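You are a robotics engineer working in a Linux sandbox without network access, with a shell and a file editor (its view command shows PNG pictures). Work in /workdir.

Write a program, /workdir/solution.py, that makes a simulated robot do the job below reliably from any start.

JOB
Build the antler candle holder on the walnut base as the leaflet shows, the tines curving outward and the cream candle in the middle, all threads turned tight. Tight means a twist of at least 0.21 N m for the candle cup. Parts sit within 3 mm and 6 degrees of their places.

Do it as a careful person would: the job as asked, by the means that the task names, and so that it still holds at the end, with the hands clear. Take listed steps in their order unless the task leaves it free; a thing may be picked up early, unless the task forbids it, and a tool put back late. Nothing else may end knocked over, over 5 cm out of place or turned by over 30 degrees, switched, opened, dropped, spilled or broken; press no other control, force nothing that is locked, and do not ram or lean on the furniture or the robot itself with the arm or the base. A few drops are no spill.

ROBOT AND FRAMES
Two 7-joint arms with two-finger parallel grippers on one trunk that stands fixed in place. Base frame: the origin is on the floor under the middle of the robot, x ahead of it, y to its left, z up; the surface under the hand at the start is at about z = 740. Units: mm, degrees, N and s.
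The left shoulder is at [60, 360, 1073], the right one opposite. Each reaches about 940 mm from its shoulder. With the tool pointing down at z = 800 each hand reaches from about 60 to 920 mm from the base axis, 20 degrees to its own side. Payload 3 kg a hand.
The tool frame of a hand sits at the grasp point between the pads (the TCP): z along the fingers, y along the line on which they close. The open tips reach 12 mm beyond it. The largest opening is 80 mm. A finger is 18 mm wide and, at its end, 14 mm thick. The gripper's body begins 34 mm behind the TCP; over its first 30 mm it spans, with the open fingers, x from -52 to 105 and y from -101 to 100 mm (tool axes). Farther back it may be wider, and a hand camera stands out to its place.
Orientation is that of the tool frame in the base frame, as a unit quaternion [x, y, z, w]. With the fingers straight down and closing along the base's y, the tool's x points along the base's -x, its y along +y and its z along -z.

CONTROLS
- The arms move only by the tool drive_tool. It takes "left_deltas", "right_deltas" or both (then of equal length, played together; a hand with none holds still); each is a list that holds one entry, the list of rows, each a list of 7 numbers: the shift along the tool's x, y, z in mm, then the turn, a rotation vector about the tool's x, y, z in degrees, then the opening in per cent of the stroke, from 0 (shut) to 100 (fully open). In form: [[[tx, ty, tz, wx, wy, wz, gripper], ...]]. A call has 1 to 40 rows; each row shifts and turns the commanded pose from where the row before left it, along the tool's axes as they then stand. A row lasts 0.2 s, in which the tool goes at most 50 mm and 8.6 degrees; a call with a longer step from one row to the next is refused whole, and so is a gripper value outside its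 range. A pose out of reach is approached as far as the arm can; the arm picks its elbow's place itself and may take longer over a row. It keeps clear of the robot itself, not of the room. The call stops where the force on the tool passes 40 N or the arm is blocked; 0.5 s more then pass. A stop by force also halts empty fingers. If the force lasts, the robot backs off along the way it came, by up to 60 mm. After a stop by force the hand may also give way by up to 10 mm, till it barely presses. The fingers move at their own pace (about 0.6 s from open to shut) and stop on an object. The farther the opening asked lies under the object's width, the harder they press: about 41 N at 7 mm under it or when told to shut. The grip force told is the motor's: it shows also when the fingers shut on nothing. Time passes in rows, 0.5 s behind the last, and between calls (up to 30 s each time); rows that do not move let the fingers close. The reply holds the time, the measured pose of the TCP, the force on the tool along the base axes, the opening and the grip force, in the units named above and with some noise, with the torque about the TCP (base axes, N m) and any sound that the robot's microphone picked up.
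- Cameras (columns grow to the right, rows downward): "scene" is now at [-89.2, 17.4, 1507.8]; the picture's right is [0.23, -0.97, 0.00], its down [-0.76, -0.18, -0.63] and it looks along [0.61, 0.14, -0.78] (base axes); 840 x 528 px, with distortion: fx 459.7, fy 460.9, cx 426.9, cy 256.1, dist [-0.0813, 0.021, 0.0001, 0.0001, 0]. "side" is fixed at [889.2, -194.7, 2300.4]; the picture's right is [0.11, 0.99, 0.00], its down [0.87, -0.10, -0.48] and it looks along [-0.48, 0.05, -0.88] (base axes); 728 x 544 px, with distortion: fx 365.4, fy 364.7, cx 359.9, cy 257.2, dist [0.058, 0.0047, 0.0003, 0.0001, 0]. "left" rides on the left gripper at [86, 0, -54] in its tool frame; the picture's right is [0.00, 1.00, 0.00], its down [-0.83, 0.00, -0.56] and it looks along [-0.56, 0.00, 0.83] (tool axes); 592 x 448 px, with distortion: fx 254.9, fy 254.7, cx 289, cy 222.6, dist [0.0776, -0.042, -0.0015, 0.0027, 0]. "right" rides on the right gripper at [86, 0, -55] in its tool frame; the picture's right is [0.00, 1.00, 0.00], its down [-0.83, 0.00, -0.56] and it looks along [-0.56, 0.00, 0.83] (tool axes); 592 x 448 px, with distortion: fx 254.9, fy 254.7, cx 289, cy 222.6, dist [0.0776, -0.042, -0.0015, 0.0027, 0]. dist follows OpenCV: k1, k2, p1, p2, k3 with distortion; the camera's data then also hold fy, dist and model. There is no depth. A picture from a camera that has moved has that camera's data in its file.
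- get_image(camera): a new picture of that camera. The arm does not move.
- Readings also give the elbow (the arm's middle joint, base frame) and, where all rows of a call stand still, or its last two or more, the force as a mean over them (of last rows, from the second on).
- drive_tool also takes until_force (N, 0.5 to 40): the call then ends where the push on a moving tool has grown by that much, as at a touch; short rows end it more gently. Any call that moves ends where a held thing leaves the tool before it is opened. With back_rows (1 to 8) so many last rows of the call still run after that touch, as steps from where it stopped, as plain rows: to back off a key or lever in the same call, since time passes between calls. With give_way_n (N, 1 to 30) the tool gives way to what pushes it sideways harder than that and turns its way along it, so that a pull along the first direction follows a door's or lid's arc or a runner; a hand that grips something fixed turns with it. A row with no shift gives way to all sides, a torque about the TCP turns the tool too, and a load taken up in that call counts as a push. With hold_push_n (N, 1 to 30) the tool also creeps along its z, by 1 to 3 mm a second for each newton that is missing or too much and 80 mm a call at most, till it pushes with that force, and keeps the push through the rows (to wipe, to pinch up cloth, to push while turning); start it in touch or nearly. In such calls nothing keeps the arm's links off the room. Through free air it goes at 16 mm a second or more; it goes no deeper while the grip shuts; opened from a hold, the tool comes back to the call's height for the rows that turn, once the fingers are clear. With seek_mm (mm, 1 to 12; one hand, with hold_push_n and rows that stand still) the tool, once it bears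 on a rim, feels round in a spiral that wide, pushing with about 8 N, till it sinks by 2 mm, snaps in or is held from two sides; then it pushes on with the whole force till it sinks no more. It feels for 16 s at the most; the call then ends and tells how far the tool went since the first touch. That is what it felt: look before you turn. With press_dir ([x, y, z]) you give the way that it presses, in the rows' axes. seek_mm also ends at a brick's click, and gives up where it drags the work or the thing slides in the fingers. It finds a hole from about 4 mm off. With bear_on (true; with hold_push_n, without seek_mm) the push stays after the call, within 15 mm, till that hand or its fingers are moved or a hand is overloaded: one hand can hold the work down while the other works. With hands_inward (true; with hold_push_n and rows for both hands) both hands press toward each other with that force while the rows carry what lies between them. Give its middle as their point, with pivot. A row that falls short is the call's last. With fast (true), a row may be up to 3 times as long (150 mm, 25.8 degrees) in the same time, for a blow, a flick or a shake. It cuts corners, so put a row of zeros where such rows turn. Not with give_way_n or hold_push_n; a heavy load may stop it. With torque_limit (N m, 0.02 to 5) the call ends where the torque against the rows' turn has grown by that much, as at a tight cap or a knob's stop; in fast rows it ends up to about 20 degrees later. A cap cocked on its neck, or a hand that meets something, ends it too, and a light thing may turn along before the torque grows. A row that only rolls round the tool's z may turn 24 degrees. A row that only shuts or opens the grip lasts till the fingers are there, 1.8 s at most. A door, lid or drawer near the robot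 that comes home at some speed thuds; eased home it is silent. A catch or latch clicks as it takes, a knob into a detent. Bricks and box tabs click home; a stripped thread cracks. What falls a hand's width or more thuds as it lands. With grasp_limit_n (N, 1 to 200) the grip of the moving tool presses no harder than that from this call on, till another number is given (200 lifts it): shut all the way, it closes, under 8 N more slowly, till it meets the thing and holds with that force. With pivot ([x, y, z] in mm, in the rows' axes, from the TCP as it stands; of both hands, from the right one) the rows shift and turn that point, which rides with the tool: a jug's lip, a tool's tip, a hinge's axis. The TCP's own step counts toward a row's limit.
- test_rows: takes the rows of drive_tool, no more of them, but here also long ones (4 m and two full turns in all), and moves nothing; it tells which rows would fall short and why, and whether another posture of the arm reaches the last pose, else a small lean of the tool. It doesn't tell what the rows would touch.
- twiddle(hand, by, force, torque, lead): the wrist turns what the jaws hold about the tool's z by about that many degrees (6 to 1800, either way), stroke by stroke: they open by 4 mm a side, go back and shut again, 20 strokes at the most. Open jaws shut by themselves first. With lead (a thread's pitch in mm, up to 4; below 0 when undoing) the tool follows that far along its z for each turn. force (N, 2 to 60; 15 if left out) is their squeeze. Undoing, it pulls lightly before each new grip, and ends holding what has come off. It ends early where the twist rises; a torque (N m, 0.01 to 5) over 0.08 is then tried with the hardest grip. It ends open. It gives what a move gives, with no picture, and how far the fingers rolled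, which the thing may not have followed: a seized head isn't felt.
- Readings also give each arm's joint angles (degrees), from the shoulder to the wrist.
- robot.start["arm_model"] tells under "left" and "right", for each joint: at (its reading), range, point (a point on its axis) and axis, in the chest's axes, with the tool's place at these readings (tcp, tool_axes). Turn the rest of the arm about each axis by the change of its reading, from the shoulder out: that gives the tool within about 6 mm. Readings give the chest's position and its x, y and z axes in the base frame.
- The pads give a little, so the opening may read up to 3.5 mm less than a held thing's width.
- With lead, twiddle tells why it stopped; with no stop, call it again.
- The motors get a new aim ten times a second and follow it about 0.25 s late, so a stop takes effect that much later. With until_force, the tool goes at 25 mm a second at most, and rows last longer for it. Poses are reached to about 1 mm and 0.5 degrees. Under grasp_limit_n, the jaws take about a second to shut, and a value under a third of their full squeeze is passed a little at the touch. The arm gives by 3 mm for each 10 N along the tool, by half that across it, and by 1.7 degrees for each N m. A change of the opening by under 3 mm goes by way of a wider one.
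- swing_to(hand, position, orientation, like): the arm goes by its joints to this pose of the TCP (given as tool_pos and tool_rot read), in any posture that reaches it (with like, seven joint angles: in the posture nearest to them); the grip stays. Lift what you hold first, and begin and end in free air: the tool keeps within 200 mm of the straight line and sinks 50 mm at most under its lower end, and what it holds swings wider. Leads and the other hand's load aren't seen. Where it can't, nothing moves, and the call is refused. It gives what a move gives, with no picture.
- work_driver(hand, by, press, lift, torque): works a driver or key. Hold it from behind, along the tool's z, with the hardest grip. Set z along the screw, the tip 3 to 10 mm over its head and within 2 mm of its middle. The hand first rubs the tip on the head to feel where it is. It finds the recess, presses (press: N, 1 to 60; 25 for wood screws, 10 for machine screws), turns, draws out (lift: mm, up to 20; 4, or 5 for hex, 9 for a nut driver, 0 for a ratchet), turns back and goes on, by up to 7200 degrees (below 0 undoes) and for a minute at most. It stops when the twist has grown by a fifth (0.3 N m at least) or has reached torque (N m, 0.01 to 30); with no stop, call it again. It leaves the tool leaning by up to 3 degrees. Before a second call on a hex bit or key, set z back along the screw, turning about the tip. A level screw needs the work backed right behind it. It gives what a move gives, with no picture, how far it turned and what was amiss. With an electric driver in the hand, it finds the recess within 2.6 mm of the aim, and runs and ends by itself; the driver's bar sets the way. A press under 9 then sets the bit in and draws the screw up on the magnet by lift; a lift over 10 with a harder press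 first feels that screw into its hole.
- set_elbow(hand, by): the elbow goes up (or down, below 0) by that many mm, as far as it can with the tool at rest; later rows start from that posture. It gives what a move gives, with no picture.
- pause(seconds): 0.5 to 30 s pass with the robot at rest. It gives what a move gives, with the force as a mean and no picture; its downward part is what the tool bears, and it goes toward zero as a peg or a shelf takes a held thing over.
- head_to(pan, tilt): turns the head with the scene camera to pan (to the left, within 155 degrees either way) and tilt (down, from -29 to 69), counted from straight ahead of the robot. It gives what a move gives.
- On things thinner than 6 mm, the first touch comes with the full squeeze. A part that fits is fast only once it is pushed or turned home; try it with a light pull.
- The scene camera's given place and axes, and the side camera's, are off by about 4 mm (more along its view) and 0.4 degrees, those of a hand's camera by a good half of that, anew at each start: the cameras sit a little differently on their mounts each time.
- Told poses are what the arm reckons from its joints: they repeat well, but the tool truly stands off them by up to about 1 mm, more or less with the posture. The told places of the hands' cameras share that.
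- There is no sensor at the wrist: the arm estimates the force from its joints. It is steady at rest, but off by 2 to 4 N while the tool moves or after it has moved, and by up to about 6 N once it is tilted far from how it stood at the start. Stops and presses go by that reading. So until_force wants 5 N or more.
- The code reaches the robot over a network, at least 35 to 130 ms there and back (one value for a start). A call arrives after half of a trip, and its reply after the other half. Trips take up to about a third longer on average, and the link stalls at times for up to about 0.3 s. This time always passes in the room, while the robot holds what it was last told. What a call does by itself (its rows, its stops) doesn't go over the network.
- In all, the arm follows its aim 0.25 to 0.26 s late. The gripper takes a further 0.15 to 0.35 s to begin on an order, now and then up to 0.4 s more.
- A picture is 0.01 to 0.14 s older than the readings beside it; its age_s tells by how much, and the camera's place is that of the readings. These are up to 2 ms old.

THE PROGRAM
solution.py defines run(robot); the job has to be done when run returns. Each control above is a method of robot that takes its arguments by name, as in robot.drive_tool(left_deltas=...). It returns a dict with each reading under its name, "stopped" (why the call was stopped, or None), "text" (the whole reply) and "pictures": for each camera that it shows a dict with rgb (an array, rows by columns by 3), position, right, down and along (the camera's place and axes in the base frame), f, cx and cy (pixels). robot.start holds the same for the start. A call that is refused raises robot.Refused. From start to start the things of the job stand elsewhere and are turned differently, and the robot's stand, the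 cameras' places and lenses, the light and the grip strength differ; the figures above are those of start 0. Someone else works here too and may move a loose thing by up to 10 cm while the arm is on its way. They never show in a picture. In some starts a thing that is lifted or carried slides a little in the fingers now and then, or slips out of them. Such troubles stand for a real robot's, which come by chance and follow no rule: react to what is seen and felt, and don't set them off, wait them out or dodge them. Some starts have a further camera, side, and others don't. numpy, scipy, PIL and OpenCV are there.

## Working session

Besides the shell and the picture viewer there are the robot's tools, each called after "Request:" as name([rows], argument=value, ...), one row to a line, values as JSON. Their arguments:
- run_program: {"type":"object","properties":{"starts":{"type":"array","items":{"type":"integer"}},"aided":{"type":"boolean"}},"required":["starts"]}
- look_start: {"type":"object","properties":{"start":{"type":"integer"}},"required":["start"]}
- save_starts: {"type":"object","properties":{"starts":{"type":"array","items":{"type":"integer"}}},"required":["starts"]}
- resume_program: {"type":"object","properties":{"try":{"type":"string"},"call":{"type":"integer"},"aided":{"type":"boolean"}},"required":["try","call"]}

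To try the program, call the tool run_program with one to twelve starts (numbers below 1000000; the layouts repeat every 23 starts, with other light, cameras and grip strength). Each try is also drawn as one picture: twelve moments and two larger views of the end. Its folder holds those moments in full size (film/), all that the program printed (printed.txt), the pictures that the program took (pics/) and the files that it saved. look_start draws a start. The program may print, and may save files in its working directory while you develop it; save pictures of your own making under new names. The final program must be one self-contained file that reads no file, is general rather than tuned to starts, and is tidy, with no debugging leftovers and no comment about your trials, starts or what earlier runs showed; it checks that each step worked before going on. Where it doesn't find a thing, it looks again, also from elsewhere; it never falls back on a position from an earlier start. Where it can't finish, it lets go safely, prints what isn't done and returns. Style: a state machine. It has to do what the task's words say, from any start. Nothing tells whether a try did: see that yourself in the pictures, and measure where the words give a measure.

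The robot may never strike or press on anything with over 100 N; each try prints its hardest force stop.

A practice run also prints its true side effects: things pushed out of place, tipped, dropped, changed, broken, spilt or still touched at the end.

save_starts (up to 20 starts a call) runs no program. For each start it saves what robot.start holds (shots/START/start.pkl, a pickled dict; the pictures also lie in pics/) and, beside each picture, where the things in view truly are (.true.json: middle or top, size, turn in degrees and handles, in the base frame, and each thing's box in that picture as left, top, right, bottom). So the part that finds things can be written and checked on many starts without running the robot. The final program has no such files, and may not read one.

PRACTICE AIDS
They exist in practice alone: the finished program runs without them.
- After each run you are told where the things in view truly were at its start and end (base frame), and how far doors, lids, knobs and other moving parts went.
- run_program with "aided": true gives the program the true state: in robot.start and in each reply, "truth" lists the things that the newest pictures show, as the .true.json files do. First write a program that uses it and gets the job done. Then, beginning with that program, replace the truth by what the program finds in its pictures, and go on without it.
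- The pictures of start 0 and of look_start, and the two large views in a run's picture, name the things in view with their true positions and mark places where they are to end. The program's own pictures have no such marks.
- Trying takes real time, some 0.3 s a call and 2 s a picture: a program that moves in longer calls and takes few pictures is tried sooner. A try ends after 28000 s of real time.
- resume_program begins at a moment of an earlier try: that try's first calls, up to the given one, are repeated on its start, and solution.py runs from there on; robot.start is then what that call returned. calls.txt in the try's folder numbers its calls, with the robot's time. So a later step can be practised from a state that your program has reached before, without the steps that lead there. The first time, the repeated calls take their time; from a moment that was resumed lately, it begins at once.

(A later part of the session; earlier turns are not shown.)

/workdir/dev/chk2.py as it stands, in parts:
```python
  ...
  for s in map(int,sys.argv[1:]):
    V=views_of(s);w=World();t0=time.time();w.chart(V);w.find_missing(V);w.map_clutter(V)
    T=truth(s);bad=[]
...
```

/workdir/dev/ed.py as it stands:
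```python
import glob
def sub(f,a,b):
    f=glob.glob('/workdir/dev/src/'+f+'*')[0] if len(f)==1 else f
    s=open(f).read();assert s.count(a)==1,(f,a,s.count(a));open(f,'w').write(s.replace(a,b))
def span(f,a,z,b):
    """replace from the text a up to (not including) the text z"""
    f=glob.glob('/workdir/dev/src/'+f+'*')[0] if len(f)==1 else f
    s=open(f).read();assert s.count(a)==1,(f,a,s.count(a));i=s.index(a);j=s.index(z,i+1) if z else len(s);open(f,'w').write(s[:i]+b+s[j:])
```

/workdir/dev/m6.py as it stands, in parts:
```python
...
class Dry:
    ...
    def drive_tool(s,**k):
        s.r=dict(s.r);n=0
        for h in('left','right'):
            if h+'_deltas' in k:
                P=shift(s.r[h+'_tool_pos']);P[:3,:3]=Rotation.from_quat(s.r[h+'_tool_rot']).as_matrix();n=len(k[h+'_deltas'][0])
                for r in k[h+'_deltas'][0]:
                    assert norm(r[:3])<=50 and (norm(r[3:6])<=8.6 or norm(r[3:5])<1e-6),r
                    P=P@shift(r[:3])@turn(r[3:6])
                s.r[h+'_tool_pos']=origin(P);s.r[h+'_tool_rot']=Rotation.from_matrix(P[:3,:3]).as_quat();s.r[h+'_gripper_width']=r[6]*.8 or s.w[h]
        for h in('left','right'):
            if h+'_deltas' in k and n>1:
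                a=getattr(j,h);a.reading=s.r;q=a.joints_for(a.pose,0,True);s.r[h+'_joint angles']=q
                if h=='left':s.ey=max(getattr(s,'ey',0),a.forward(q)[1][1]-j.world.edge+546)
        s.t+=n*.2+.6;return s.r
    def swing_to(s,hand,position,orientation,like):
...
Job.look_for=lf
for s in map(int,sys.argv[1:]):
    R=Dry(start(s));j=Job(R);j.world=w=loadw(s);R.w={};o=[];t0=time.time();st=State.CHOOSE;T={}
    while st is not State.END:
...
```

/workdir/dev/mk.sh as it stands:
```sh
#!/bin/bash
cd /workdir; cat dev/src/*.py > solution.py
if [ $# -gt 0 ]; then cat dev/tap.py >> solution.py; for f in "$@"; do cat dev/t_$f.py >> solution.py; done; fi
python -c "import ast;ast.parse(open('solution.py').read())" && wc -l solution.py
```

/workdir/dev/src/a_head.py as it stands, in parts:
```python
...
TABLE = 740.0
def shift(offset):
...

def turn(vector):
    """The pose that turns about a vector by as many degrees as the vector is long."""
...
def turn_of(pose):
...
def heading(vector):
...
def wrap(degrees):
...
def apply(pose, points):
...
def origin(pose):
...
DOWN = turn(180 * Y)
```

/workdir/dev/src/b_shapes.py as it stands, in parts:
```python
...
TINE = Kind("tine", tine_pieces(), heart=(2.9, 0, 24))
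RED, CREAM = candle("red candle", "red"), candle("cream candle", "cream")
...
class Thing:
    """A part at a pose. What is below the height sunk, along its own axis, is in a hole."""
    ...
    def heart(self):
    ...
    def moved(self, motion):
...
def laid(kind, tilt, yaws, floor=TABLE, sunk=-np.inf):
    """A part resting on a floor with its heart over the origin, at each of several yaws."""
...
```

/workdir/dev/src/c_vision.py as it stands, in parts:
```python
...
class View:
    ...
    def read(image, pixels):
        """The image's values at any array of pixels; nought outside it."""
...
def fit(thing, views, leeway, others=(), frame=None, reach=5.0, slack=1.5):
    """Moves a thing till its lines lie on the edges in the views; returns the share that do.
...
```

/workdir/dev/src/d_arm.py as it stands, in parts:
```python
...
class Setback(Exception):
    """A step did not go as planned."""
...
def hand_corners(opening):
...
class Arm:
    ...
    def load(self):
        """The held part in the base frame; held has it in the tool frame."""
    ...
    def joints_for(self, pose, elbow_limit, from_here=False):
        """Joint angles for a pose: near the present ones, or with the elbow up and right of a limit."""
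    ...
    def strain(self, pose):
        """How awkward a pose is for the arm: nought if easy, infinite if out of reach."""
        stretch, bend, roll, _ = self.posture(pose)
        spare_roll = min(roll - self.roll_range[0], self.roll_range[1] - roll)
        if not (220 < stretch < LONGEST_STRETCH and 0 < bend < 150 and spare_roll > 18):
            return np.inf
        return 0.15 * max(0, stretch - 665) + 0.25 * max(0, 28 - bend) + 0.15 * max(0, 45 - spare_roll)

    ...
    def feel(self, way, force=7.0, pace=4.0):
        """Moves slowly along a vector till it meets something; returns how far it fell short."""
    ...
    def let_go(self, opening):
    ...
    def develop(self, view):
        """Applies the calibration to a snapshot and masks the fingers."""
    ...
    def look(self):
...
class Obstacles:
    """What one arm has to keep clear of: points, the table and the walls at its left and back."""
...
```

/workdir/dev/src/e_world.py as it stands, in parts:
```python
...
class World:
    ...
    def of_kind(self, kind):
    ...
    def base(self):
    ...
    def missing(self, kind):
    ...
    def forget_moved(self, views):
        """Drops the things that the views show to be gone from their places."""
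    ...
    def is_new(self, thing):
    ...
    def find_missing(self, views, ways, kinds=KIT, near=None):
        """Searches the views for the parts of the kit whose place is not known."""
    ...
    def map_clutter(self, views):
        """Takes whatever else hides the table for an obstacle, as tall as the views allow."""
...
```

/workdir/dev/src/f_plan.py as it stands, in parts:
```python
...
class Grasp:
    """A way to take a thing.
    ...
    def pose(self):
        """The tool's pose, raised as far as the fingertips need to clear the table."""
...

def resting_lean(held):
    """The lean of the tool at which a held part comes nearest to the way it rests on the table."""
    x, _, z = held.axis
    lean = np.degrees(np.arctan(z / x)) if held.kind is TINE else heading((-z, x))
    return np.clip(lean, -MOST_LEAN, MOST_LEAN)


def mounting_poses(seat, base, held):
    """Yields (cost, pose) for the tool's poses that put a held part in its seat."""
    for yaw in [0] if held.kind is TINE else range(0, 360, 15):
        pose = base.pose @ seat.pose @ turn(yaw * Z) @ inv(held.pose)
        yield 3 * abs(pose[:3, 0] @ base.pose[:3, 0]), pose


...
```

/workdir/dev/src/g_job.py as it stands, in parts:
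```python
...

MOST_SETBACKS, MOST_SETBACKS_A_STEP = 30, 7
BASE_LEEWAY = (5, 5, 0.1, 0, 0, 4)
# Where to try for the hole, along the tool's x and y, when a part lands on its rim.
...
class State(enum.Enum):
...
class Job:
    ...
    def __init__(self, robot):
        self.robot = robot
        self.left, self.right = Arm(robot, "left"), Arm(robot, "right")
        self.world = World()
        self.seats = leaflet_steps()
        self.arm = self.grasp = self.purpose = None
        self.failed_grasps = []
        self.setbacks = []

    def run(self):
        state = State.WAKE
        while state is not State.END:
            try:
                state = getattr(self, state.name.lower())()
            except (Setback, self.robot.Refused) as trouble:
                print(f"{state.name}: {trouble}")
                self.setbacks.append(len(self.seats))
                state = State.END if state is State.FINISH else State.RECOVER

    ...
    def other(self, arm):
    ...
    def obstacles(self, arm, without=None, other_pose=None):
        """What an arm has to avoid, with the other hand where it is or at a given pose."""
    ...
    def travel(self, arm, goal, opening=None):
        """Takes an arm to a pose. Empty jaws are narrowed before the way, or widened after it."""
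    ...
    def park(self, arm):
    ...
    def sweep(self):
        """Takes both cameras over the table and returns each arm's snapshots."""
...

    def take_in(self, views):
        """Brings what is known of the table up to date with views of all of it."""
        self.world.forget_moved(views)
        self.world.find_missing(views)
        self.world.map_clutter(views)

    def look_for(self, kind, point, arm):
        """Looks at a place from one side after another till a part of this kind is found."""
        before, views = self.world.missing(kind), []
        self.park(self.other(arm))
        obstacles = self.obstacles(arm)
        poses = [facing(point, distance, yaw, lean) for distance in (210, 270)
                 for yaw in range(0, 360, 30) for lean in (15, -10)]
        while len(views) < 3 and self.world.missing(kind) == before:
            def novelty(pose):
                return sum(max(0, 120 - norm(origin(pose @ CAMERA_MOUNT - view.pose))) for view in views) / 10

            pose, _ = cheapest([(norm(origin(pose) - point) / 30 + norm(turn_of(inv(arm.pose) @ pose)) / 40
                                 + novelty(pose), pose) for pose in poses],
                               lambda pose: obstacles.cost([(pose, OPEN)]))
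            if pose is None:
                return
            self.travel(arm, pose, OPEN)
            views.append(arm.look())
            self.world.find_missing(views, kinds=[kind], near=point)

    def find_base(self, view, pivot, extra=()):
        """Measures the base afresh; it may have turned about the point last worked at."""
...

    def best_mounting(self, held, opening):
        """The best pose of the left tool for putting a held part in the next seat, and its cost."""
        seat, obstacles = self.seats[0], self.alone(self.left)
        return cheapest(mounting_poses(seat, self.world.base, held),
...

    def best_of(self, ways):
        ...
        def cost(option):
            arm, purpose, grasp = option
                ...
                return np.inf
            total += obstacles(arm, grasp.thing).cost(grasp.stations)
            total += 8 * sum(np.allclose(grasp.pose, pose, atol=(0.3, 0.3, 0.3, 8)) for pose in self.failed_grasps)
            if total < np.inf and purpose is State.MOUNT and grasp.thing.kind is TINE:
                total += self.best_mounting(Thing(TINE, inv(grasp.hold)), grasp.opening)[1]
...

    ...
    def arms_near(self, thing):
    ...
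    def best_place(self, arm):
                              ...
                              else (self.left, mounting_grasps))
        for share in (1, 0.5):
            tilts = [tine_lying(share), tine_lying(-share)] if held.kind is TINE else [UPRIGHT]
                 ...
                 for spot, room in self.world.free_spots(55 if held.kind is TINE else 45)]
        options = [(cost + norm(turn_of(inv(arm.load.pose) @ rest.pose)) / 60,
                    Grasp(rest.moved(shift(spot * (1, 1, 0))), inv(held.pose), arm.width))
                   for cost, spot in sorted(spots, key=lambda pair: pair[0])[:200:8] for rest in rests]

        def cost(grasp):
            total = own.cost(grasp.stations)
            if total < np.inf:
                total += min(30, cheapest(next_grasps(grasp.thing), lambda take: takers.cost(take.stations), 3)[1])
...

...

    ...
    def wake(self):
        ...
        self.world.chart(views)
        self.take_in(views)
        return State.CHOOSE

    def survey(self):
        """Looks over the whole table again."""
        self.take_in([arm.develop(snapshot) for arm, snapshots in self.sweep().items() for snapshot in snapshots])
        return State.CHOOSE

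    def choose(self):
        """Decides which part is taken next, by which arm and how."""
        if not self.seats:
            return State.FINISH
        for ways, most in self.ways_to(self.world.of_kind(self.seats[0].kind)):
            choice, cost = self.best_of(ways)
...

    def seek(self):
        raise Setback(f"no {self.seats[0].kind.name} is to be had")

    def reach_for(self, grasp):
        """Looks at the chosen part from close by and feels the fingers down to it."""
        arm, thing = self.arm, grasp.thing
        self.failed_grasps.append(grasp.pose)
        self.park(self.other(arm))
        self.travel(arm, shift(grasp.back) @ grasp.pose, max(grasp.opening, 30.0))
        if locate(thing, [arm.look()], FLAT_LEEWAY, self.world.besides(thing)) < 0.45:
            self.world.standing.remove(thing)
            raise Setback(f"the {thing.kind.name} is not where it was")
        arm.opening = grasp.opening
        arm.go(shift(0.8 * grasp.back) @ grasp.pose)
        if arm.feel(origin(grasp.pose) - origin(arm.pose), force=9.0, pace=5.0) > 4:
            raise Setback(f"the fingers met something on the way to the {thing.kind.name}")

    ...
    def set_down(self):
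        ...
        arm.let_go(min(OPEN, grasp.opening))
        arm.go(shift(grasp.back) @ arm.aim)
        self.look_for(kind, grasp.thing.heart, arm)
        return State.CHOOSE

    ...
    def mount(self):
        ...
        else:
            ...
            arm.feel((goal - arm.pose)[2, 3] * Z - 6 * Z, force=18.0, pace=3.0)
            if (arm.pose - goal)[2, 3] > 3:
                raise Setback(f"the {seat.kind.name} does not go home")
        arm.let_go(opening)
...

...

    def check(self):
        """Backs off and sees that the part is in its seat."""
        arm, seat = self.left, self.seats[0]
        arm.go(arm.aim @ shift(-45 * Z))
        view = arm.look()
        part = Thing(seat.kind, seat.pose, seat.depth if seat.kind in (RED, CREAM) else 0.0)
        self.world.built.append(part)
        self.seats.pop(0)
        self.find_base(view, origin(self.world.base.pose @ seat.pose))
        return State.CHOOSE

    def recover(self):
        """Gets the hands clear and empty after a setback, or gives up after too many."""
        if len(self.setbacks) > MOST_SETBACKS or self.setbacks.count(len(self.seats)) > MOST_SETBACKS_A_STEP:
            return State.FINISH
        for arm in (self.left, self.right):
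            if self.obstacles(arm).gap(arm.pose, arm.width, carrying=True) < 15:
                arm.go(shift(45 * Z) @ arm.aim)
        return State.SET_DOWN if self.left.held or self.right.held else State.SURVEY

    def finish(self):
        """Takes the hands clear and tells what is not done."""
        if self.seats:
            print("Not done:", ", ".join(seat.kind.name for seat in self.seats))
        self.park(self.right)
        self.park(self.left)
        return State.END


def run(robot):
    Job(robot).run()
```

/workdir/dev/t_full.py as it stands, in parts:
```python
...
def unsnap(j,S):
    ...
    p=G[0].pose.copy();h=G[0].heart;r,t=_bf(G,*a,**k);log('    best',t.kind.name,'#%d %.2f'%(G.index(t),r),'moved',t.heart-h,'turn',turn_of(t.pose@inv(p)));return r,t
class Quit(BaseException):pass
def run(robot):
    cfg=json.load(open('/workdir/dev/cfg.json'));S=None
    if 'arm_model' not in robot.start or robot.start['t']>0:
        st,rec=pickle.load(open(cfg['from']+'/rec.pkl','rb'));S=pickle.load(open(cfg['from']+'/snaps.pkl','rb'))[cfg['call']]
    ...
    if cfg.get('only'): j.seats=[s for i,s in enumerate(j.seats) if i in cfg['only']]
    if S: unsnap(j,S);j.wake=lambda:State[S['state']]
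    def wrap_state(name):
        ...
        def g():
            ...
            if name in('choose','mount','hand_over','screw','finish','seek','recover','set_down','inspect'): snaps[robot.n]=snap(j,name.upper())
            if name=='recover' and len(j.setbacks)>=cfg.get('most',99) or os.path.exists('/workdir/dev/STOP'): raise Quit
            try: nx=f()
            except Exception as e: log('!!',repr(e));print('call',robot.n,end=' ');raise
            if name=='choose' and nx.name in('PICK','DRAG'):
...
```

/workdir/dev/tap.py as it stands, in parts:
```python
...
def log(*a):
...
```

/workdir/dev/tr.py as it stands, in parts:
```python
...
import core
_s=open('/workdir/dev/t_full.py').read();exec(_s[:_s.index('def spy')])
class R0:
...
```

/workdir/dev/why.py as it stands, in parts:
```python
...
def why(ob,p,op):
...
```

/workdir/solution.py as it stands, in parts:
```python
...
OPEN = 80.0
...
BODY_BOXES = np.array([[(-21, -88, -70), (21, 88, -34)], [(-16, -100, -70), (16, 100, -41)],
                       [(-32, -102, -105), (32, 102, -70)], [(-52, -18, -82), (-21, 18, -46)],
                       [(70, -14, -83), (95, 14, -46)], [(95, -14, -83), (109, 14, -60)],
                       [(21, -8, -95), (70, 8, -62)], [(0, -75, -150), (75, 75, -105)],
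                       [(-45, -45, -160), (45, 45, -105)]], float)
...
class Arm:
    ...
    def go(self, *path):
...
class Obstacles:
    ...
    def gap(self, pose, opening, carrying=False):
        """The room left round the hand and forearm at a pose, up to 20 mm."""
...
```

```bash
cd /workdir/dev; cat > /tmp/e.py <<'EOF'
import sys;sys.path.insert(0,'/workdir/dev')
from ed import *
span('f','def resting_lean(held):','def mounting_poses','''def resting_poses(held):
    """Yields (cost, thing) for the ways to leave a held part over the origin, nearly as it rests."""
    x, _, z = held.axis
    best = wrap(2 * heading((x, z))) / 2 if held.kind is TINE else heading((-z, x))
    for lean in {np.clip(best, -most, most) for most in (80, 60, 45, 30)}:
        for rest in laid(held.kind, DOWN @ turn(lean * Y) @ held.pose, range(0, 360, 30)):
            body = apply(rest.pose @ inv(held.pose), hand_corners(0)[-8 * len(BODY_BOXES):])
            lift = max(0, TABLE + 7 - body[:, 2].min())
            yield 0.4 * abs(best - lean) + lift, rest.moved(shift(lift * Z))


''')
sub('g','MOST_SETBACKS, MOST_SETBACKS_A_STEP = 30, 7\nBASE_LEEWAY = (5, 5, 0.1, 0, 0, 4)','ATTEMPTS_A_STEP = 20\nBASE_LEEWAY, SEAT_LEEWAY = (5, 5, 0.1, 0, 0, 4), (1, 1, 2, 1, 1, 8)')
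sub('g','''        self.failed_grasps = []
        self.setbacks = []
''','''        self.views = []
        self.failed_grasps, self.searched = [], []
        self.attempts_left = ATTEMPTS_A_STEP
''')
sub('g','''                self.setbacks.append(len(self.seats))
''','''                self.attempts_left -= 1
''')
span('g','    def take_in(self','    def look_for','''    def take_in(self, views, ways):
        """Brings what is known of the table up to date with views of all of it."""
        self.views = views
        self.world.forget_moved(views)
        self.world.find_missing(views, ways)
        self.world.map_clutter(views)

''')
sub('g','def look_for(self, kind, point, arm):','def look_for(self, kind, point, arm):')
sub('g','self.world.find_missing(views, kinds=[kind], near=point)','self.world.find_missing(views, fallen_rests if len(views) < 3 else odd_rests, [kind], point)')
span('g','        for share in (1, 0.5):','        handy =','        rests = list(resting_poses(held))\n')
sub('g','''        options = [(cost + norm(turn_of(inv(arm.load.pose) @ rest.pose)) / 60,
                    Grasp(rest.moved(shift(spot * (1, 1, 0))), inv(held.pose), arm.width))
                   for cost, spot in sorted(spots, key=lambda pair: pair[0])[:200:8] for rest in rests]''','''        options = [(cost + unrest + norm(turn_of(inv(arm.load.pose) @ rest.pose)) / 60,
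                    Grasp(rest.moved(shift(spot * (1, 1, 0))), inv(held.pose), arm.width))
                   for cost, spot in sorted(spots, key=lambda pair: pair[0])[:200:8] for unrest, rest in rests]''')
sub('g','''        self.take_in(views)
''','''        self.take_in(views, usual_rests)
''')
sub('g','''        self.take_in([arm.develop(snapshot) for arm, snapshots in self.sweep().items() for snapshot in snapshots])
''','''        views = [arm.develop(snapshot) for arm, snapshots in self.sweep().items() for snapshot in snapshots]
        self.take_in(views, fallen_rests)
''')
sub('g','''        if not self.seats:
            return State.FINISH
        for ways''','''        if not self.seats or self.attempts_left <= 0:
            return State.FINISH
        if not self.views:
            return State.SURVEY
        self.attempts_left -= 1
        for ways''')
span('g','    def seek(self):','    def reach_for','''    def seek(self):
        """Takes a close look where a part seems out of reach, or where a missing one may be."""
        world, kind = self.world, self.seats[0].kind
        suspects = [thing for confidence, thing in world.suspects(kind, self.views, odd_rests)
                    if confidence > 0.25 and world.is_new(thing)] if world.missing(kind) else []
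        for thing in suspects[:2] + world.of_kind(kind) + suspects[2:]:
            if self.arms_near(thing) and all(norm(thing.heart - point) > 45 for point in self.searched):
                self.searched.append(thing.heart)
                world.standing = [other for other in world.standing if other is not thing]
                self.look_for(kind, thing.heart, self.left if thing.heart[1] > 0 else self.right)
                return State.CHOOSE
        self.searched = []
        self.attempts_left -= 3
        raise Setback(f"no {kind.name} is to be had")

''')
sub('g','if (arm.pose - goal)[2, 3] > 3:\n                raise Setback(f"the {seat.kind.name} does not go home")','if abs(arm.pose - goal)[2, 3] > 4:\n                raise Setback(f"the {seat.kind.name} does not go home")')
span('g','    def check(self):','\n\ndef run(robot)','''    def check(self):
        """Backs off and sees that the part is in its seat."""
        arm, world, seat = self.left, self.world, self.seats[0]
        arm.go(arm.aim @ shift(-45 * Z))
        view = arm.look()
        part = Thing(seat.kind, seat.pose, seat.depth if seat.kind in (RED, CREAM) else 0.0)
        self.find_base(view, origin(world.base.pose @ seat.pose), [part.moved(world.base.pose)])
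        seen = part.moved(world.base.pose)
        if fit(seen, [view], SEAT_LEEWAY, world.things, frame=seen.pose) < 0.0:
            raise Setback(f"the {seat.kind.name} is not in its seat")
        world.built.append(part)
        self.seats.pop(0)
        self.attempts_left = ATTEMPTS_A_STEP
        return State.CHOOSE

    def recover(self):
        """Gets the hands clear and empty after a setback; the table is then looked over afresh."""
        if self.attempts_left < -3:
            return State.FINISH
        self.views = []
        for arm in (self.left, self.right):
            if self.obstacles(arm).gap(arm.pose, arm.width, carrying=True) < 15:
                arm.go(shift(45 * Z) @ arm.aim)
        return State.SET_DOWN if self.left.held or self.right.held else State.CHOOSE

    def finish(self):
        """Tells what is not done, lowers what is still held and takes the hands clear."""
        print("Not done: " + ", ".join(seat.kind.name for seat in self.seats) if self.seats else "All done.")
        for arm in (self.right, self.left):
            if arm.held:
                arm.feel((TABLE - arm.pose[2, 3]) * Z)
                arm.let_go(min(OPEN, arm.width + 20))
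            self.park(arm)
        return State.END
''')
sub('/workdir/dev/t_full.py',"len(j.setbacks)>=cfg.get('most',99)","len(SB)>=cfg.get('most',99)")
sub('/workdir/dev/t_full.py',"log('!!',repr(e));","log('!!',repr(e));SB.append(e);")
sub('/workdir/dev/t_full.py',"class Quit","SB=[]\nclass Quit")
sub('/workdir/dev/t_full.py',"if S: unsnap(j,S);","if S: unsnap(j,S);j.views=[None]*(S['state']!='SEEK');")
sub('/workdir/dev/chk2.py',"w.find_missing(V)","w.find_missing(V,usual_rests)")
sub('/workdir/dev/m6.py',"R.w={};o=[]","R.w={};j.views=[1];o=[]")
sub('/workdir/dev/m6.py',"""        s.t+=n*.2+.6;return s.r""","""        if k.get('until_force')==18: s.r['left_tool_pos']=s.r['left_tool_pos']+6*Z;s.t+=1;return dict(s.r,stopped='x')
        s.t+=n*.2+.6;return s.r""")
EOF
python /tmp/e.py && (timeout 560 python m6.py 0 1 2 3 5 6 > /tmp/a.txt 2>&1 & timeout 560 python m6.py 10 13 15 16 17 18 > /tmp/b.txt 2>&1; wait; cat /tmp/a.txt /tmp/b.txt)
```

```text
0 ey 389 sim 576 cpu 52 {'CHOO': 16, 'PICK': 11} cro:r sle:r16o9 tin:l tin:l32o17 tin:l5o22 red:l38o8 FAIL SET_DOWN red candle the left arm has no free way
All done.
1 ey 403 sim 547 cpu 82 {'CHOO': 48, 'PICK': 11, 'MOUN': 8} cro:r15 NO pan [[920.0, -180.0]] tin:r15 tin:l6o58 tin:l13o17g4
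All done.
2 ey 417 sim 620 cpu 44 {'PICK': 13, 'MOUN': 10} pan:r cup:r tin:l tin:l15 tin:l15 tin:lo17
All done.
3 ey 386 sim 655 cpu 44 {'CHOO': 9, 'PICK': 11, 'MOUN': 8, 'SET_': 10} sle:r15 pan:r15 tin:l tin:l15 tin:l10o15 tin:l22o20
All done.
5 ey 403 sim 637 cpu 49 {'CHOO': 27} sle:r cup:r15 tin:l27o13 tin:l15o11 tin:l22o19 tin:l13o61g3
All done.
6 ey 374 sim 604 cpu 68 {'CHOO': 39, 'PICK': 10} cro:r sle:r NO pan [[839.0, -161.0]] tin:l tin:l15o27 tin:l35o36
All done.
10 ey 393 sim 627 cpu 62 {'CHOO': 22, 'PICK': 14, 'MOUN': 10, 'HAND': 8} cup:r tin:l15 tin:l15 tin:l5o36 tin:l7o31g4
All done.
13 ey 402 sim 663 cpu 64 {'CHOO': 15, 'PICK': 17, 'SET_': 13, 'MOUN': 10, 'HAND': 9} cro:l15 sle:r pan:r9o8g4 tin:l15 tin:l30 tin:l12o11g5 tin:l4o45
All done.
15 ey 376 sim 644 cpu 87 {'CHOO': 40, 'PICK': 12, 'SET_': 21} sle:r DRAGpan:r30 pan:r tin:r45 tin:l30 tin:l24o12 tin:l CLEARcre:l CLEARred:l NO tine [[586.0, 501.0]] red:l15
16 ey 366 sim 393 cpu 17 {} cro:r15 sle:r pan:r15 cup:r tin:r45 FAIL PICK tine the right arm has no free way
All done.
17 ey 401 sim 638 cpu 34 {'PICK': 8} cro:r15 sle:r30 sle:r42o9 tin:l15 tin:lg3 tin:l45g4 tin:l32o31g3
All done.
18 ey 399 sim 624 cpu 74 {'CHOO': 42, 'PICK': 10, 'SET_': 11} sle:r17o12g4 pan:r pan:r15 tin:l15 tin:l16o34 tin:l27o40 CLEARred:l CLEARred:l NO tine [[749.0, 489.0]]
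```

```bash
cd /workdir/dev; echo '{"most":5}' > cfg.json; ls STOP 2>/dev/null; ./mk.sh full
cat > m10.py <<'EOF'
import sys
src=open('m6.py').read()
i=src.index('for s in map(int')
exec(src[:i])
from why import why
_r=Obstacles.route
def route(s,goal):
    try: return _r(s,goal)
    except Setback:
        a=s.arm
        for nm,p in(('start',a.aim),('goal',goal)):
            print(nm,origin(p),p[:3,2],p[:3,0],'gap',s.gap(p,a.opening,True),'op',a.opening,why(s,p,a.opening))
            for h in(30,100,200): q=shift(h*Z)@p;print('  ',h,round(s.gap(q,a.opening,True)),why(s,q,a.opening))
        print(a.joints,a.joints_for(goal,s.elbow_limit))
        raise
Obstacles.route=route
exec(src[i:])
EOF
(python m10.py 0 > /tmp/a.txt 2>&1 & python m10.py 16 > /tmp/b.txt 2>&1; wait; cat /tmp/a.txt /tmp/b.txt)
```

```text
1909 solution.py
start [913.82 387.77 858.29] [ 0.46 -0.42 -0.79] [-0.51  0.6  -0.62] gap 8.074022830624926 op 0.0 st 692 bend 39 roll 72 | z 95.1 body 95 wall 8 limbwall 15 limb 121 box11 39 [922. 329. 917.]
   30 8 st 689 bend 40 roll 71 | z 125.1 body 125 wall 8 limbwall 15 limb 131 box4 40 [914. 329. 888.]
   100 8 st 688 bend 44 roll 68 | z 195.1 body 195 wall 8 limbwall 15 limb 158 box4 50 [937. 329. 942.]
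   200 8 st 697 bend 53 roll 62 | z 295.1 body 295 wall 8 limbwall 15 limb 213 box1 87 [ 978.  329. 1010.]
goal [440.     3.7  829.72] [-0.   -0.62 -0.79] [ 0.    0.79 -0.62] gap 20.0 op 0.0 st 378 bend 12 roll 87 | z 67.4 body 67 wall 399 limbwall 315 limb 122 box10 26 [565.  67. 853.]
   30 20 st 374 bend 16 roll 89 | z 97.4 body 97 wall 399 limbwall 306 limb 142 box9 46 [567.  67. 855.]
   100 20 st 370 bend 24 roll 88 | z 167.4 body 167 wall 399 limbwall 283 limb 198 box9 93 [616.  19. 904.]
   200 20 st 380 bend 33 roll 79 | z 267.4 body 267 wall 399 limbwall 249 limb 276 box8 167 [620.  19. 906.]
[ -4.01  64.57  -1.86  56.09  46.63  40.89 -83.72] [ -18.97   37.98   61.36  138.29   62.25   -0.46 -122.35]
0 ey 389 sim 576 cpu 48 {'CHOO': 14, 'PICK': 10} cro:r sle:r16o9 tin:l tin:l32o17 tin:l5o22 red:l38o8 FAIL SET_DOWN red candle the left arm has no free way
start [ 390. -520. 1020.] [ 0.  0. -1.] [-1.  0. -0.] gap 20.0 op 34.55217877680771 st 319 bend 53 roll -20 | z 268.0 body 314 wall 590 limbwall 592 limb 229 box11 170 [ 602. -538. 1010.]
   30 20 st 334 bend 58 roll -21 | z 298.0 body 344 wall 590 limbwall 592 limb 249 box11 182 [ 602. -538. 1010.]
   100 20 st 377 bend 70 roll -21 | z 368.0 body 414 wall 590 limbwall 592 limb 301 box11 224 [ 602. -538. 1010.]
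   200 20 st 451 bend 85 roll -21 | z 468.0 body 514 wall 590 limbwall 592 limb 385 box0 286 [ 602. -500. 1010.]
goal [537.08 283.23 807.09] [ 0.7   0.09 -0.71] [0.7  0.09 0.71] gap 20.0 op 34.55217877680771 st 650 bend 34 roll -86 | z 54.7 body 63 wall 174 limbwall 238 limb 29 box1 34 [570. 237. 777.]
   30 11 st 645 bend 34 roll -87 | z 84.7 body 93 wall 174 limbwall 238 limb 11 box15 18 [445. 346. 992.]
   100 0 st 637 bend 37 roll -91 | z 154.7 body 163 wall 174 limbwall 238 limb -31 box15 0 [ 445.  346. 1004.]
   200 0 st 637 bend 42 roll -97 | z 254.7 body 263 wall 174 limbwall 238 limb -28 box8 0 [ 485.  354. 1062.]
[-21.82 -28.64  -4.09 155.19  -2.45  53.4  -23.95] [ 60.62  58.19  -5.99  75.24 -63.65  32.21 -77.  ]
16 ey 366 sim 393 cpu 28 {'PICK': 10} cro:r15 sle:r pan:r15 cup:r tin:r45 FAIL PICK tine the right arm has no free way
```

```bash
cd /workdir/dev; cat > /tmp/e.py <<'EOF'
import sys;sys.path.insert(0,'/workdir/dev')
from ed import *
sub('d','0.25 * max(0, 28 - bend)','0.02 * max(0, 32 - bend) ** 2')
sub('g','''            total += obstacles(arm, grasp.thing).cost(grasp.stations)
            total += 8 * sum(np.allclose(grasp.pose, pose, atol=(0.3, 0.3, 0.3, 8)) for pose in self.failed_grasps)
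''','''            total += obstacles(arm, grasp.thing).cost(grasp.stations) + self.distrust(grasp)
''')
sub('g','''    def best_mounting(self''','''    def distrust(self, grasp):
        """The extra cost of a grasp that is like those that went wrong."""
        return 8 * sum(np.allclose(grasp.pose, pose, atol=(0.3, 0.3, 0.3, 15)) for pose in self.failed_poses)

    def best_mounting(self''')
sub('g','total = own.cost(grasp.stations)\n','total = own.cost(grasp.stations) + self.distrust(grasp)\n')
sub('g','''        self.park(self.other(arm))
        self.travel(arm, shift(25 * Z) @ grasp.pose)''','''        self.failed_poses.append(grasp.pose)
        self.park(self.other(arm))
        self.travel(arm, shift(25 * Z) @ grasp.pose)''')
sub('g','''        arm.go(shift(grasp.back) @ arm.aim)
        self.look_for(kind''','''        arm.go(shift(grasp.back) @ arm.aim)
        self.failed_poses.pop()
        self.look_for(kind''')
EOF
python /tmp/e.py; sed -i 's/failed_grasps/failed_poses/g' src/g_job.py; ./mk.sh full; python m6.py 0
```

```text
1914 solution.py
0 ey 389 sim 578 cpu 41 {'CHOO': 12, 'PICK': 8} cro:r sle:r16o9 tin:l tin:l32o17 tin:l5o22 red:l38o8 FAIL SET_DOWN red candle the left arm has no free way
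```

Request:
run_program(starts=[2,3,10,17,5,13], aided=true)

```text
start 2: the program ran to its end; ended at 972 s after 580 calls; force stops 1, the hardest at 40 N; side effects: candle tine is still touched; picture: runs/016_start2/film.png
truly, at the start (base frame, mm): walnut base middle [472.0, 85.0, 797.0], turned -75.0 degrees; knobbly antler crown middle [703.0, -63.0, 753.0], turned 75.0 degrees; antler sleeve middle [507.0, -140.0, 757.0], turned -100.0 degrees; drip pan middle [761.0, -182.0, 745.0], turned -132.0 degrees; candle middle [669.0, 370.0, 783.0], turned 90.0 degrees; antler sleeve middle [617.0, 134.0, 757.0], turned 98.0 degrees; drip pan middle [495.0, -221.0, 745.0], turned -22.0 degrees; candle middle [599.0, 370.0, 783.0], turned 90.0 degrees; antler sleeve middle [721.0, 73.0, 757.0], turned -72.0 degrees; drip pan middle [617.0, -35.0, 745.0], turned -75.0 degrees; candle middle [739.0, 370.0, 783.0], turned 90.0 degrees; antler tine middle [474.0, 284.0, 746.0], turned 85.0 degrees; antler tine middle [478.0, 485.0, 746.0], turned 98.0 degrees; antler tine middle [777.0, 245.0, 746.0], turned 52.0 degrees; antler tine middle [645.0, 273.0, 746.0], turned -151.0 degrees; candle cup middle [834.0, 375.0, 756.0], turned -137.0 degrees
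truly, at the end (base frame, mm): walnut base middle [471.0, 86.0, 797.0], turned -78.0 degrees; knobbly antler crown middle [471.0, 86.0, 793.0], turned -91.0 degrees; antler sleeve middle [471.0, 86.0, 823.0], turned -87.0 degrees; drip pan middle [471.0, 86.0, 845.0], turned 123.0 degrees; candle middle [669.0, 370.0, 783.0], turned 90.0 degrees; antler sleeve middle [451.0, 183.0, 797.0], turned 86.0 degrees; drip pan middle [451.0, 185.0, 819.0], turned 173.0 degrees; candle middle [599.0, 370.0, 783.0], turned 90.0 degrees; antler sleeve middle [491.0, -12.0, 797.0], turned 88.0 degrees; drip pan middle [492.0, -12.0, 819.0], turned 106.0 degrees; candle middle [739.0, 370.0, 783.0], turned 90.0 degrees; antler tine middle [474.0, 284.0, 746.0], turned 85.0 degrees; antler tine middle [594.0, -144.0, 760.0], turned -59.0 degrees; antler tine middle [636.0, -125.0, 788.0], turned -57.0 degrees; candle cup middle [451.0, 184.0, 833.0], turned -129.0 degrees; candle cup middle [491.0, -12.0, 833.0], turned -66.0 degrees
call 363 HAND_OVER: the tine has shifted in the right hand
call 450 MOUNT: the tine does not find its seat
call 484 PICK: the tine is not where it was
call 576 MOUNT: the tine does not go home
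call 580 SET_DOWN: an arm fell short of its goal
quit, left 7
real 1943

start 3: the program ran to its end; ended at 1810 s after 837 calls; force stops 0; side effects: none; picture: runs/016_start3/film.png
truly, at the start (base frame, mm): walnut base middle [624.0, 117.0, 797.0], turned -90.0 degrees; knobbly antler crown middle [632.0, -181.0, 753.0], turned -26.0 degrees; antler sleeve middle [512.0, 17.0, 757.0], turned -47.0 degrees; drip pan middle [488.0, -91.0, 745.0], turned -134.0 degrees; candle middle [616.0, 334.0, 783.0], turned 90.0 degrees; antler sleeve middle [746.0, -24.0, 757.0], turned -48.0 degrees; drip pan middle [800.0, -137.0, 745.0], turned -104.0 degrees; candle middle [546.0, 334.0, 783.0], turned 90.0 degrees; antler sleeve middle [717.0, -210.0, 757.0], turned -113.0 degrees; drip pan middle [697.0, -102.0, 745.0], turned 168.0 degrees; candle middle [741.0, 277.0, 778.0], turned -160.0 degrees; antler tine middle [459.0, 477.0, 746.0], turned -101.0 degrees; antler tine middle [530.0, 243.0, 746.0], turned -144.0 degrees; antler tine middle [864.0, 428.0, 746.0], turned -51.0 degrees; antler tine middle [726.0, 497.0, 746.0], turned -11.0 degrees; candle cup middle [765.0, 118.0, 756.0], turned -73.0 degrees
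truly, at the end (base frame, mm): walnut base middle [623.0, 120.0, 797.0], turned -92.0 degrees; knobbly antler crown middle [623.0, 120.0, 793.0], turned 80.0 degrees; antler sleeve middle [619.0, 20.0, 797.0], turned 132.0 degrees; drip pan middle [619.0, 20.0, 819.0], turned 42.0 degrees; candle middle [616.0, 334.0, 783.0], turned 90.0 degrees; antler sleeve middle [627.0, 219.0, 797.0], turned -85.0 degrees; drip pan middle [623.0, 120.0, 845.0], turned 94.0 degrees; candle middle [546.0, 334.0, 783.0], turned 90.0 degrees; antler sleeve middle [623.0, 120.0, 823.0], turned -40.0 degrees; drip pan middle [628.0, 220.0, 819.0], turned -16.0 degrees; candle middle [741.0, 277.0, 778.0], turned -160.0 degrees; antler tine middle [430.0, 72.0, 755.0], turned 88.0 degrees; antler tine middle [386.0, 124.0, 755.0], turned 120.0 degrees; antler tine middle [418.0, 92.0, 754.0], turned -102.0 degrees; antler tine middle [659.0, 68.0, 809.0], turned -92.0 degrees; candle cup middle [619.0, 20.0, 833.0], turned 52.0 degrees
call 533 MOUNT: the tine does not find its seat
call 638 MOUNT: the tine does not find its seat
call 767 PICK: the tine is not where it was
call 804 PICK: the tine is not where it was
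call 837 PICK: the tine is not where it was
quit, left 6
real 4239

start 10: the program ran to its end; ended at 1148 s after 628 calls; force stops 1, the hardest at 40 N; side effects: none; picture: runs/016_start10/film.png
truly, at the start (base frame, mm): walnut base middle [618.0, 165.0, 797.0], turned -91.0 degrees; knobbly antler crown middle [699.0, -100.0, 753.0], turned -26.0 degrees; antler sleeve middle [567.0, -48.0, 757.0], turned -110.0 degrees; drip pan middle [614.0, -160.0, 745.0], turned -18.0 degrees; candle middle [669.0, 420.0, 783.0], turned 90.0 degrees; antler sleeve middle [715.0, -22.0, 757.0], turned 32.0 degrees; drip pan middle [475.0, -47.0, 745.0], turned 30.0 degrees; candle middle [599.0, 420.0, 783.0], turned 90.0 degrees; antler sleeve middle [718.0, 49.0, 757.0], turned 4.0 degrees; drip pan middle [499.0, 168.0, 745.0], turned 161.0 degrees; candle middle [739.0, 420.0, 783.0], turned 90.0 degrees; antler tine middle [494.0, 338.0, 746.0], turned 91.0 degrees; antler tine middle [696.0, 546.0, 746.0], turned 88.0 degrees; antler tine middle [733.0, 318.0, 746.0], turned 13.0 degrees; antler tine middle [797.0, 351.0, 746.0], turned -47.0 degrees; candle cup middle [729.0, 185.0, 756.0], turned -169.0 degrees
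truly, at the end (base frame, mm): walnut base middle [619.0, 163.0, 797.0], turned -95.0 degrees; knobbly antler crown middle [619.0, 163.0, 793.0], turned 103.0 degrees; antler sleeve middle [612.0, 63.0, 797.0], turned -145.0 degrees; drip pan middle [620.0, 163.0, 845.0], turned -156.0 degrees; candle middle [400.0, 20.0, 778.0], turned 70.0 degrees; antler sleeve middle [620.0, 163.0, 823.0], turned 35.0 degrees; drip pan middle [611.0, 63.0, 819.0], turned 11.0 degrees; candle middle [601.0, 403.0, 783.0], turned 88.0 degrees; antler sleeve middle [627.0, 262.0, 797.0], turned 19.0 degrees; drip pan middle [627.0, 262.0, 819.0], turned 157.0 degrees; candle middle [741.0, 404.0, 783.0], turned 91.0 degrees; antler tine middle [654.0, 110.0, 809.0], turned -93.0 degrees; antler tine middle [392.0, 244.0, 746.0], turned -59.0 degrees; antler tine middle [576.0, 116.0, 809.0], turned 87.0 degrees; antler tine middle [401.0, 109.0, 755.0], turned -180.0 degrees; candle cup middle [611.0, 63.0, 833.0], turned 163.0 degrees
call 366 HAND_OVER: the tine has shifted in the right hand
call 529 MOUNT: the base is not where it was
call 562 PICK: the tine is not where it was
call 586 PICK: the red candle slipped out of the fingers
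call 628 SET_DOWN: the tine slipped out of the fingers
quit, left 5
real 2122

start 17: the program ran to its end; ended at 1041 s after 617 calls; force stops 0; side effects: candle tine is still touched; picture: runs/016_start17/film.png
truly, at the start (base frame, mm): walnut base middle [597.0, 196.0, 797.0], turned -174.0 degrees; knobbly antler crown middle [782.0, -61.0, 753.0], turned 106.0 degrees; antler sleeve middle [822.0, -153.0, 757.0], turned 13.0 degrees; drip pan middle [647.0, -14.0, 745.0], turned -6.0 degrees; candle middle [719.0, 420.0, 783.0], turned 90.0 degrees; antler sleeve middle [900.0, -115.0, 757.0], turned -62.0 degrees; drip pan middle [630.0, 78.0, 745.0], turned 49.0 degrees; candle middle [649.0, 420.0, 783.0], turned 90.0 degrees; antler sleeve middle [678.0, -127.0, 757.0], turned -128.0 degrees; drip pan middle [778.0, 76.0, 745.0], turned -54.0 degrees; candle middle [789.0, 420.0, 783.0], turned 90.0 degrees; antler tine middle [408.0, 397.0, 746.0], turned 52.0 degrees; antler tine middle [525.0, 515.0, 746.0], turned -119.0 degrees; antler tine middle [793.0, 560.0, 746.0], turned 138.0 degrees; antler tine middle [906.0, 455.0, 746.0], turned 122.0 degrees; candle cup middle [605.0, 339.0, 756.0], turned 31.0 degrees
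truly, at the end (base frame, mm): walnut base middle [598.0, 195.0, 797.0], turned -178.0 degrees; knobbly antler crown middle [598.0, 195.0, 793.0], turned 35.0 degrees; antler sleeve middle [697.0, 200.0, 797.0], turned -147.0 degrees; drip pan middle [697.0, 200.0, 819.0], turned -93.0 degrees; candle middle [719.0, 420.0, 783.0], turned 90.0 degrees; antler sleeve middle [598.0, 195.0, 823.0], turned 24.0 degrees; drip pan middle [498.0, 191.0, 819.0], turned 80.0 degrees; candle middle [649.0, 420.0, 783.0], turned 90.0 degrees; antler sleeve middle [498.0, 191.0, 797.0], turned -109.0 degrees; drip pan middle [598.0, 195.0, 845.0], turned 10.0 degrees; candle middle [789.0, 420.0, 783.0], turned 90.0 degrees; antler tine middle [549.0, 155.0, 809.0], turned -177.0 degrees; antler tine middle [464.0, 29.0, 746.0], turned -29.0 degrees; antler tine middle [430.0, 56.0, 755.0], turned -56.0 degrees; antler tine middle [906.0, 455.0, 746.0], turned 122.0 degrees; candle cup middle [598.0, 195.0, 859.0], turned -108.0 degrees
call 68 PICK: the sleeve is not where it was
call 518 MOUNT: the tine does not find its seat
call 571 PICK: the fingers met something on the way to the tine
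call 594 PICK: the fingers met something on the way to the tine
call 617 PICK: the fingers met something on the way to the tine
quit, left 6
real 2004

start 5: the program ran to its end; ended at 1077 s after 593 calls; force stops 1, the hardest at 40 N; side effects: candle tine is still touched; picture: runs/016_start5/film.png
truly, at the start (base frame, mm): walnut base middle [649.0, 142.0, 797.0], turned -91.0 degrees; knobbly antler crown middle [568.0, -83.0, 753.0], turned -104.0 degrees; antler sleeve middle [518.0, -9.0, 757.0], turned 40.0 degrees; drip pan middle [440.0, 157.0, 745.0], turned -153.0 degrees; candle middle [603.0, 346.0, 783.0], turned 90.0 degrees; antler sleeve middle [789.0, 126.0, 757.0], turned 71.0 degrees; drip pan middle [452.0, -222.0, 745.0], turned 57.0 degrees; candle middle [533.0, 346.0, 783.0], turned 90.0 degrees; antler sleeve middle [754.0, -177.0, 757.0], turned -169.0 degrees; drip pan middle [656.0, -127.0, 745.0], turned 57.0 degrees; candle middle [791.0, 416.0, 778.0], turned -160.0 degrees; antler tine middle [547.0, 125.0, 746.0], turned -36.0 degrees; antler tine middle [470.0, 351.0, 746.0], turned -17.0 degrees; antler tine middle [877.0, 408.0, 746.0], turned 156.0 degrees; antler tine middle [796.0, 525.0, 746.0], turned 36.0 degrees; candle cup middle [748.0, 206.0, 756.0], turned 122.0 degrees
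truly, at the end (base frame, mm): walnut base middle [651.0, 142.0, 797.0], turned -94.0 degrees; knobbly antler crown middle [652.0, 142.0, 793.0], turned 75.0 degrees; antler sleeve middle [645.0, 42.0, 797.0], turned 12.0 degrees; drip pan middle [652.0, 142.0, 845.0], turned -170.0 degrees; candle middle [614.0, 347.0, 783.0], turned 90.0 degrees; antler sleeve middle [658.0, 241.0, 797.0], turned 38.0 degrees; drip pan middle [645.0, 42.0, 819.0], turned 52.0 degrees; candle middle [544.0, 345.0, 783.0], turned 91.0 degrees; antler sleeve middle [652.0, 142.0, 823.0], turned 24.0 degrees; drip pan middle [659.0, 241.0, 819.0], turned 53.0 degrees; candle middle [791.0, 416.0, 778.0], turned -160.0 degrees; antler tine middle [686.0, 89.0, 809.0], turned -93.0 degrees; antler tine middle [694.0, 188.0, 851.0], turned -95.0 degrees; antler tine middle [609.0, 94.0, 809.0], turned 86.0 degrees; antler tine middle [796.0, 525.0, 746.0], turned 36.0 degrees; candle cup middle [644.0, 42.0, 833.0], turned -78.0 degrees
call 221 PICK: the cup is not where it was
call 383 HAND_OVER: the tine has shifted in the right hand
call 462 HAND_OVER: it found no way there; nothing moved
call 544 HAND_OVER: the tine has shifted in the right hand
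call 592 MOUNT: the base is not where it was
quit, left 5
real 2074

start 13: the program ran to its end; ended at 37 s after 23 calls; force stops 0; side effects: none; picture: runs/016_start13/film.png
truly, at the start (base frame, mm): walnut base middle [624.0, 117.0, 797.0], turned -90.0 degrees; knobbly antler crown middle [514.0, -295.0, 753.0], turned -176.0 degrees; antler sleeve middle [667.0, -193.0, 757.0], turned 51.0 degrees; drip pan middle [576.0, -96.0, 745.0], turned 114.0 degrees; candle middle [669.0, 370.0, 783.0], turned 90.0 degrees; antler sleeve middle [515.0, 61.0, 757.0], turned 179.0 degrees; drip pan middle [491.0, 133.0, 745.0], turned 44.0 degrees; candle middle [599.0, 370.0, 783.0], turned 90.0 degrees; antler sleeve middle [426.0, 22.0, 757.0], turned -73.0 degrees; drip pan middle [858.0, -169.0, 745.0], turned -131.0 degrees; candle middle [853.0, 370.0, 778.0], turned -42.0 degrees; antler tine middle [482.0, 253.0, 746.0], turned 72.0 degrees; antler tine middle [432.0, 402.0, 746.0], turned 159.0 degrees; antler tine middle [744.0, 310.0, 746.0], turned 49.0 degrees; antler tine middle [774.0, 494.0, 746.0], turned 42.0 degrees; candle cup middle [620.0, 502.0, 756.0], turned 46.0 degrees
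truly, at the end (base frame, mm): walnut base middle [624.0, 117.0, 797.0], turned -90.0 degrees; knobbly antler crown middle [542.0, -221.0, 753.0], turned -175.0 degrees; antler sleeve middle [667.0, -193.0, 757.0], turned 51.0 degrees; drip pan middle [576.0, -96.0, 745.0], turned 114.0 degrees; candle middle [669.0, 370.0, 783.0], turned 90.0 degrees; antler sleeve middle [515.0, 61.0, 757.0], turned 179.0 degrees; drip pan middle [491.0, 133.0, 745.0], turned 44.0 degrees; candle middle [599.0, 370.0, 783.0], turned 90.0 degrees; antler sleeve middle [426.0, 22.0, 757.0], turned -73.0 degrees; drip pan middle [858.0, -169.0, 745.0], turned -131.0 degrees; candle middle [853.0, 370.0, 778.0], turned -42.0 degrees; antler tine middle [482.0, 253.0, 746.0], turned 72.0 degrees; antler tine middle [432.0, 402.0, 746.0], turned 159.0 degrees; antler tine middle [744.0, 310.0, 746.0], turned 49.0 degrees; antler tine middle [774.0, 494.0, 746.0], turned 42.0 degrees; candle cup middle [620.0, 502.0, 756.0], turned 46.0 degrees
call 19 PICK: the crown is not where it was
call 19 SURVEY: it found no way there; nothing moved
call 19 SURVEY: it found no way there; nothing moved
call 19 SURVEY: it found no way there; nothing moved
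call 19 SURVEY: it found no way there; nothing moved
quit, left 17
real 103
```

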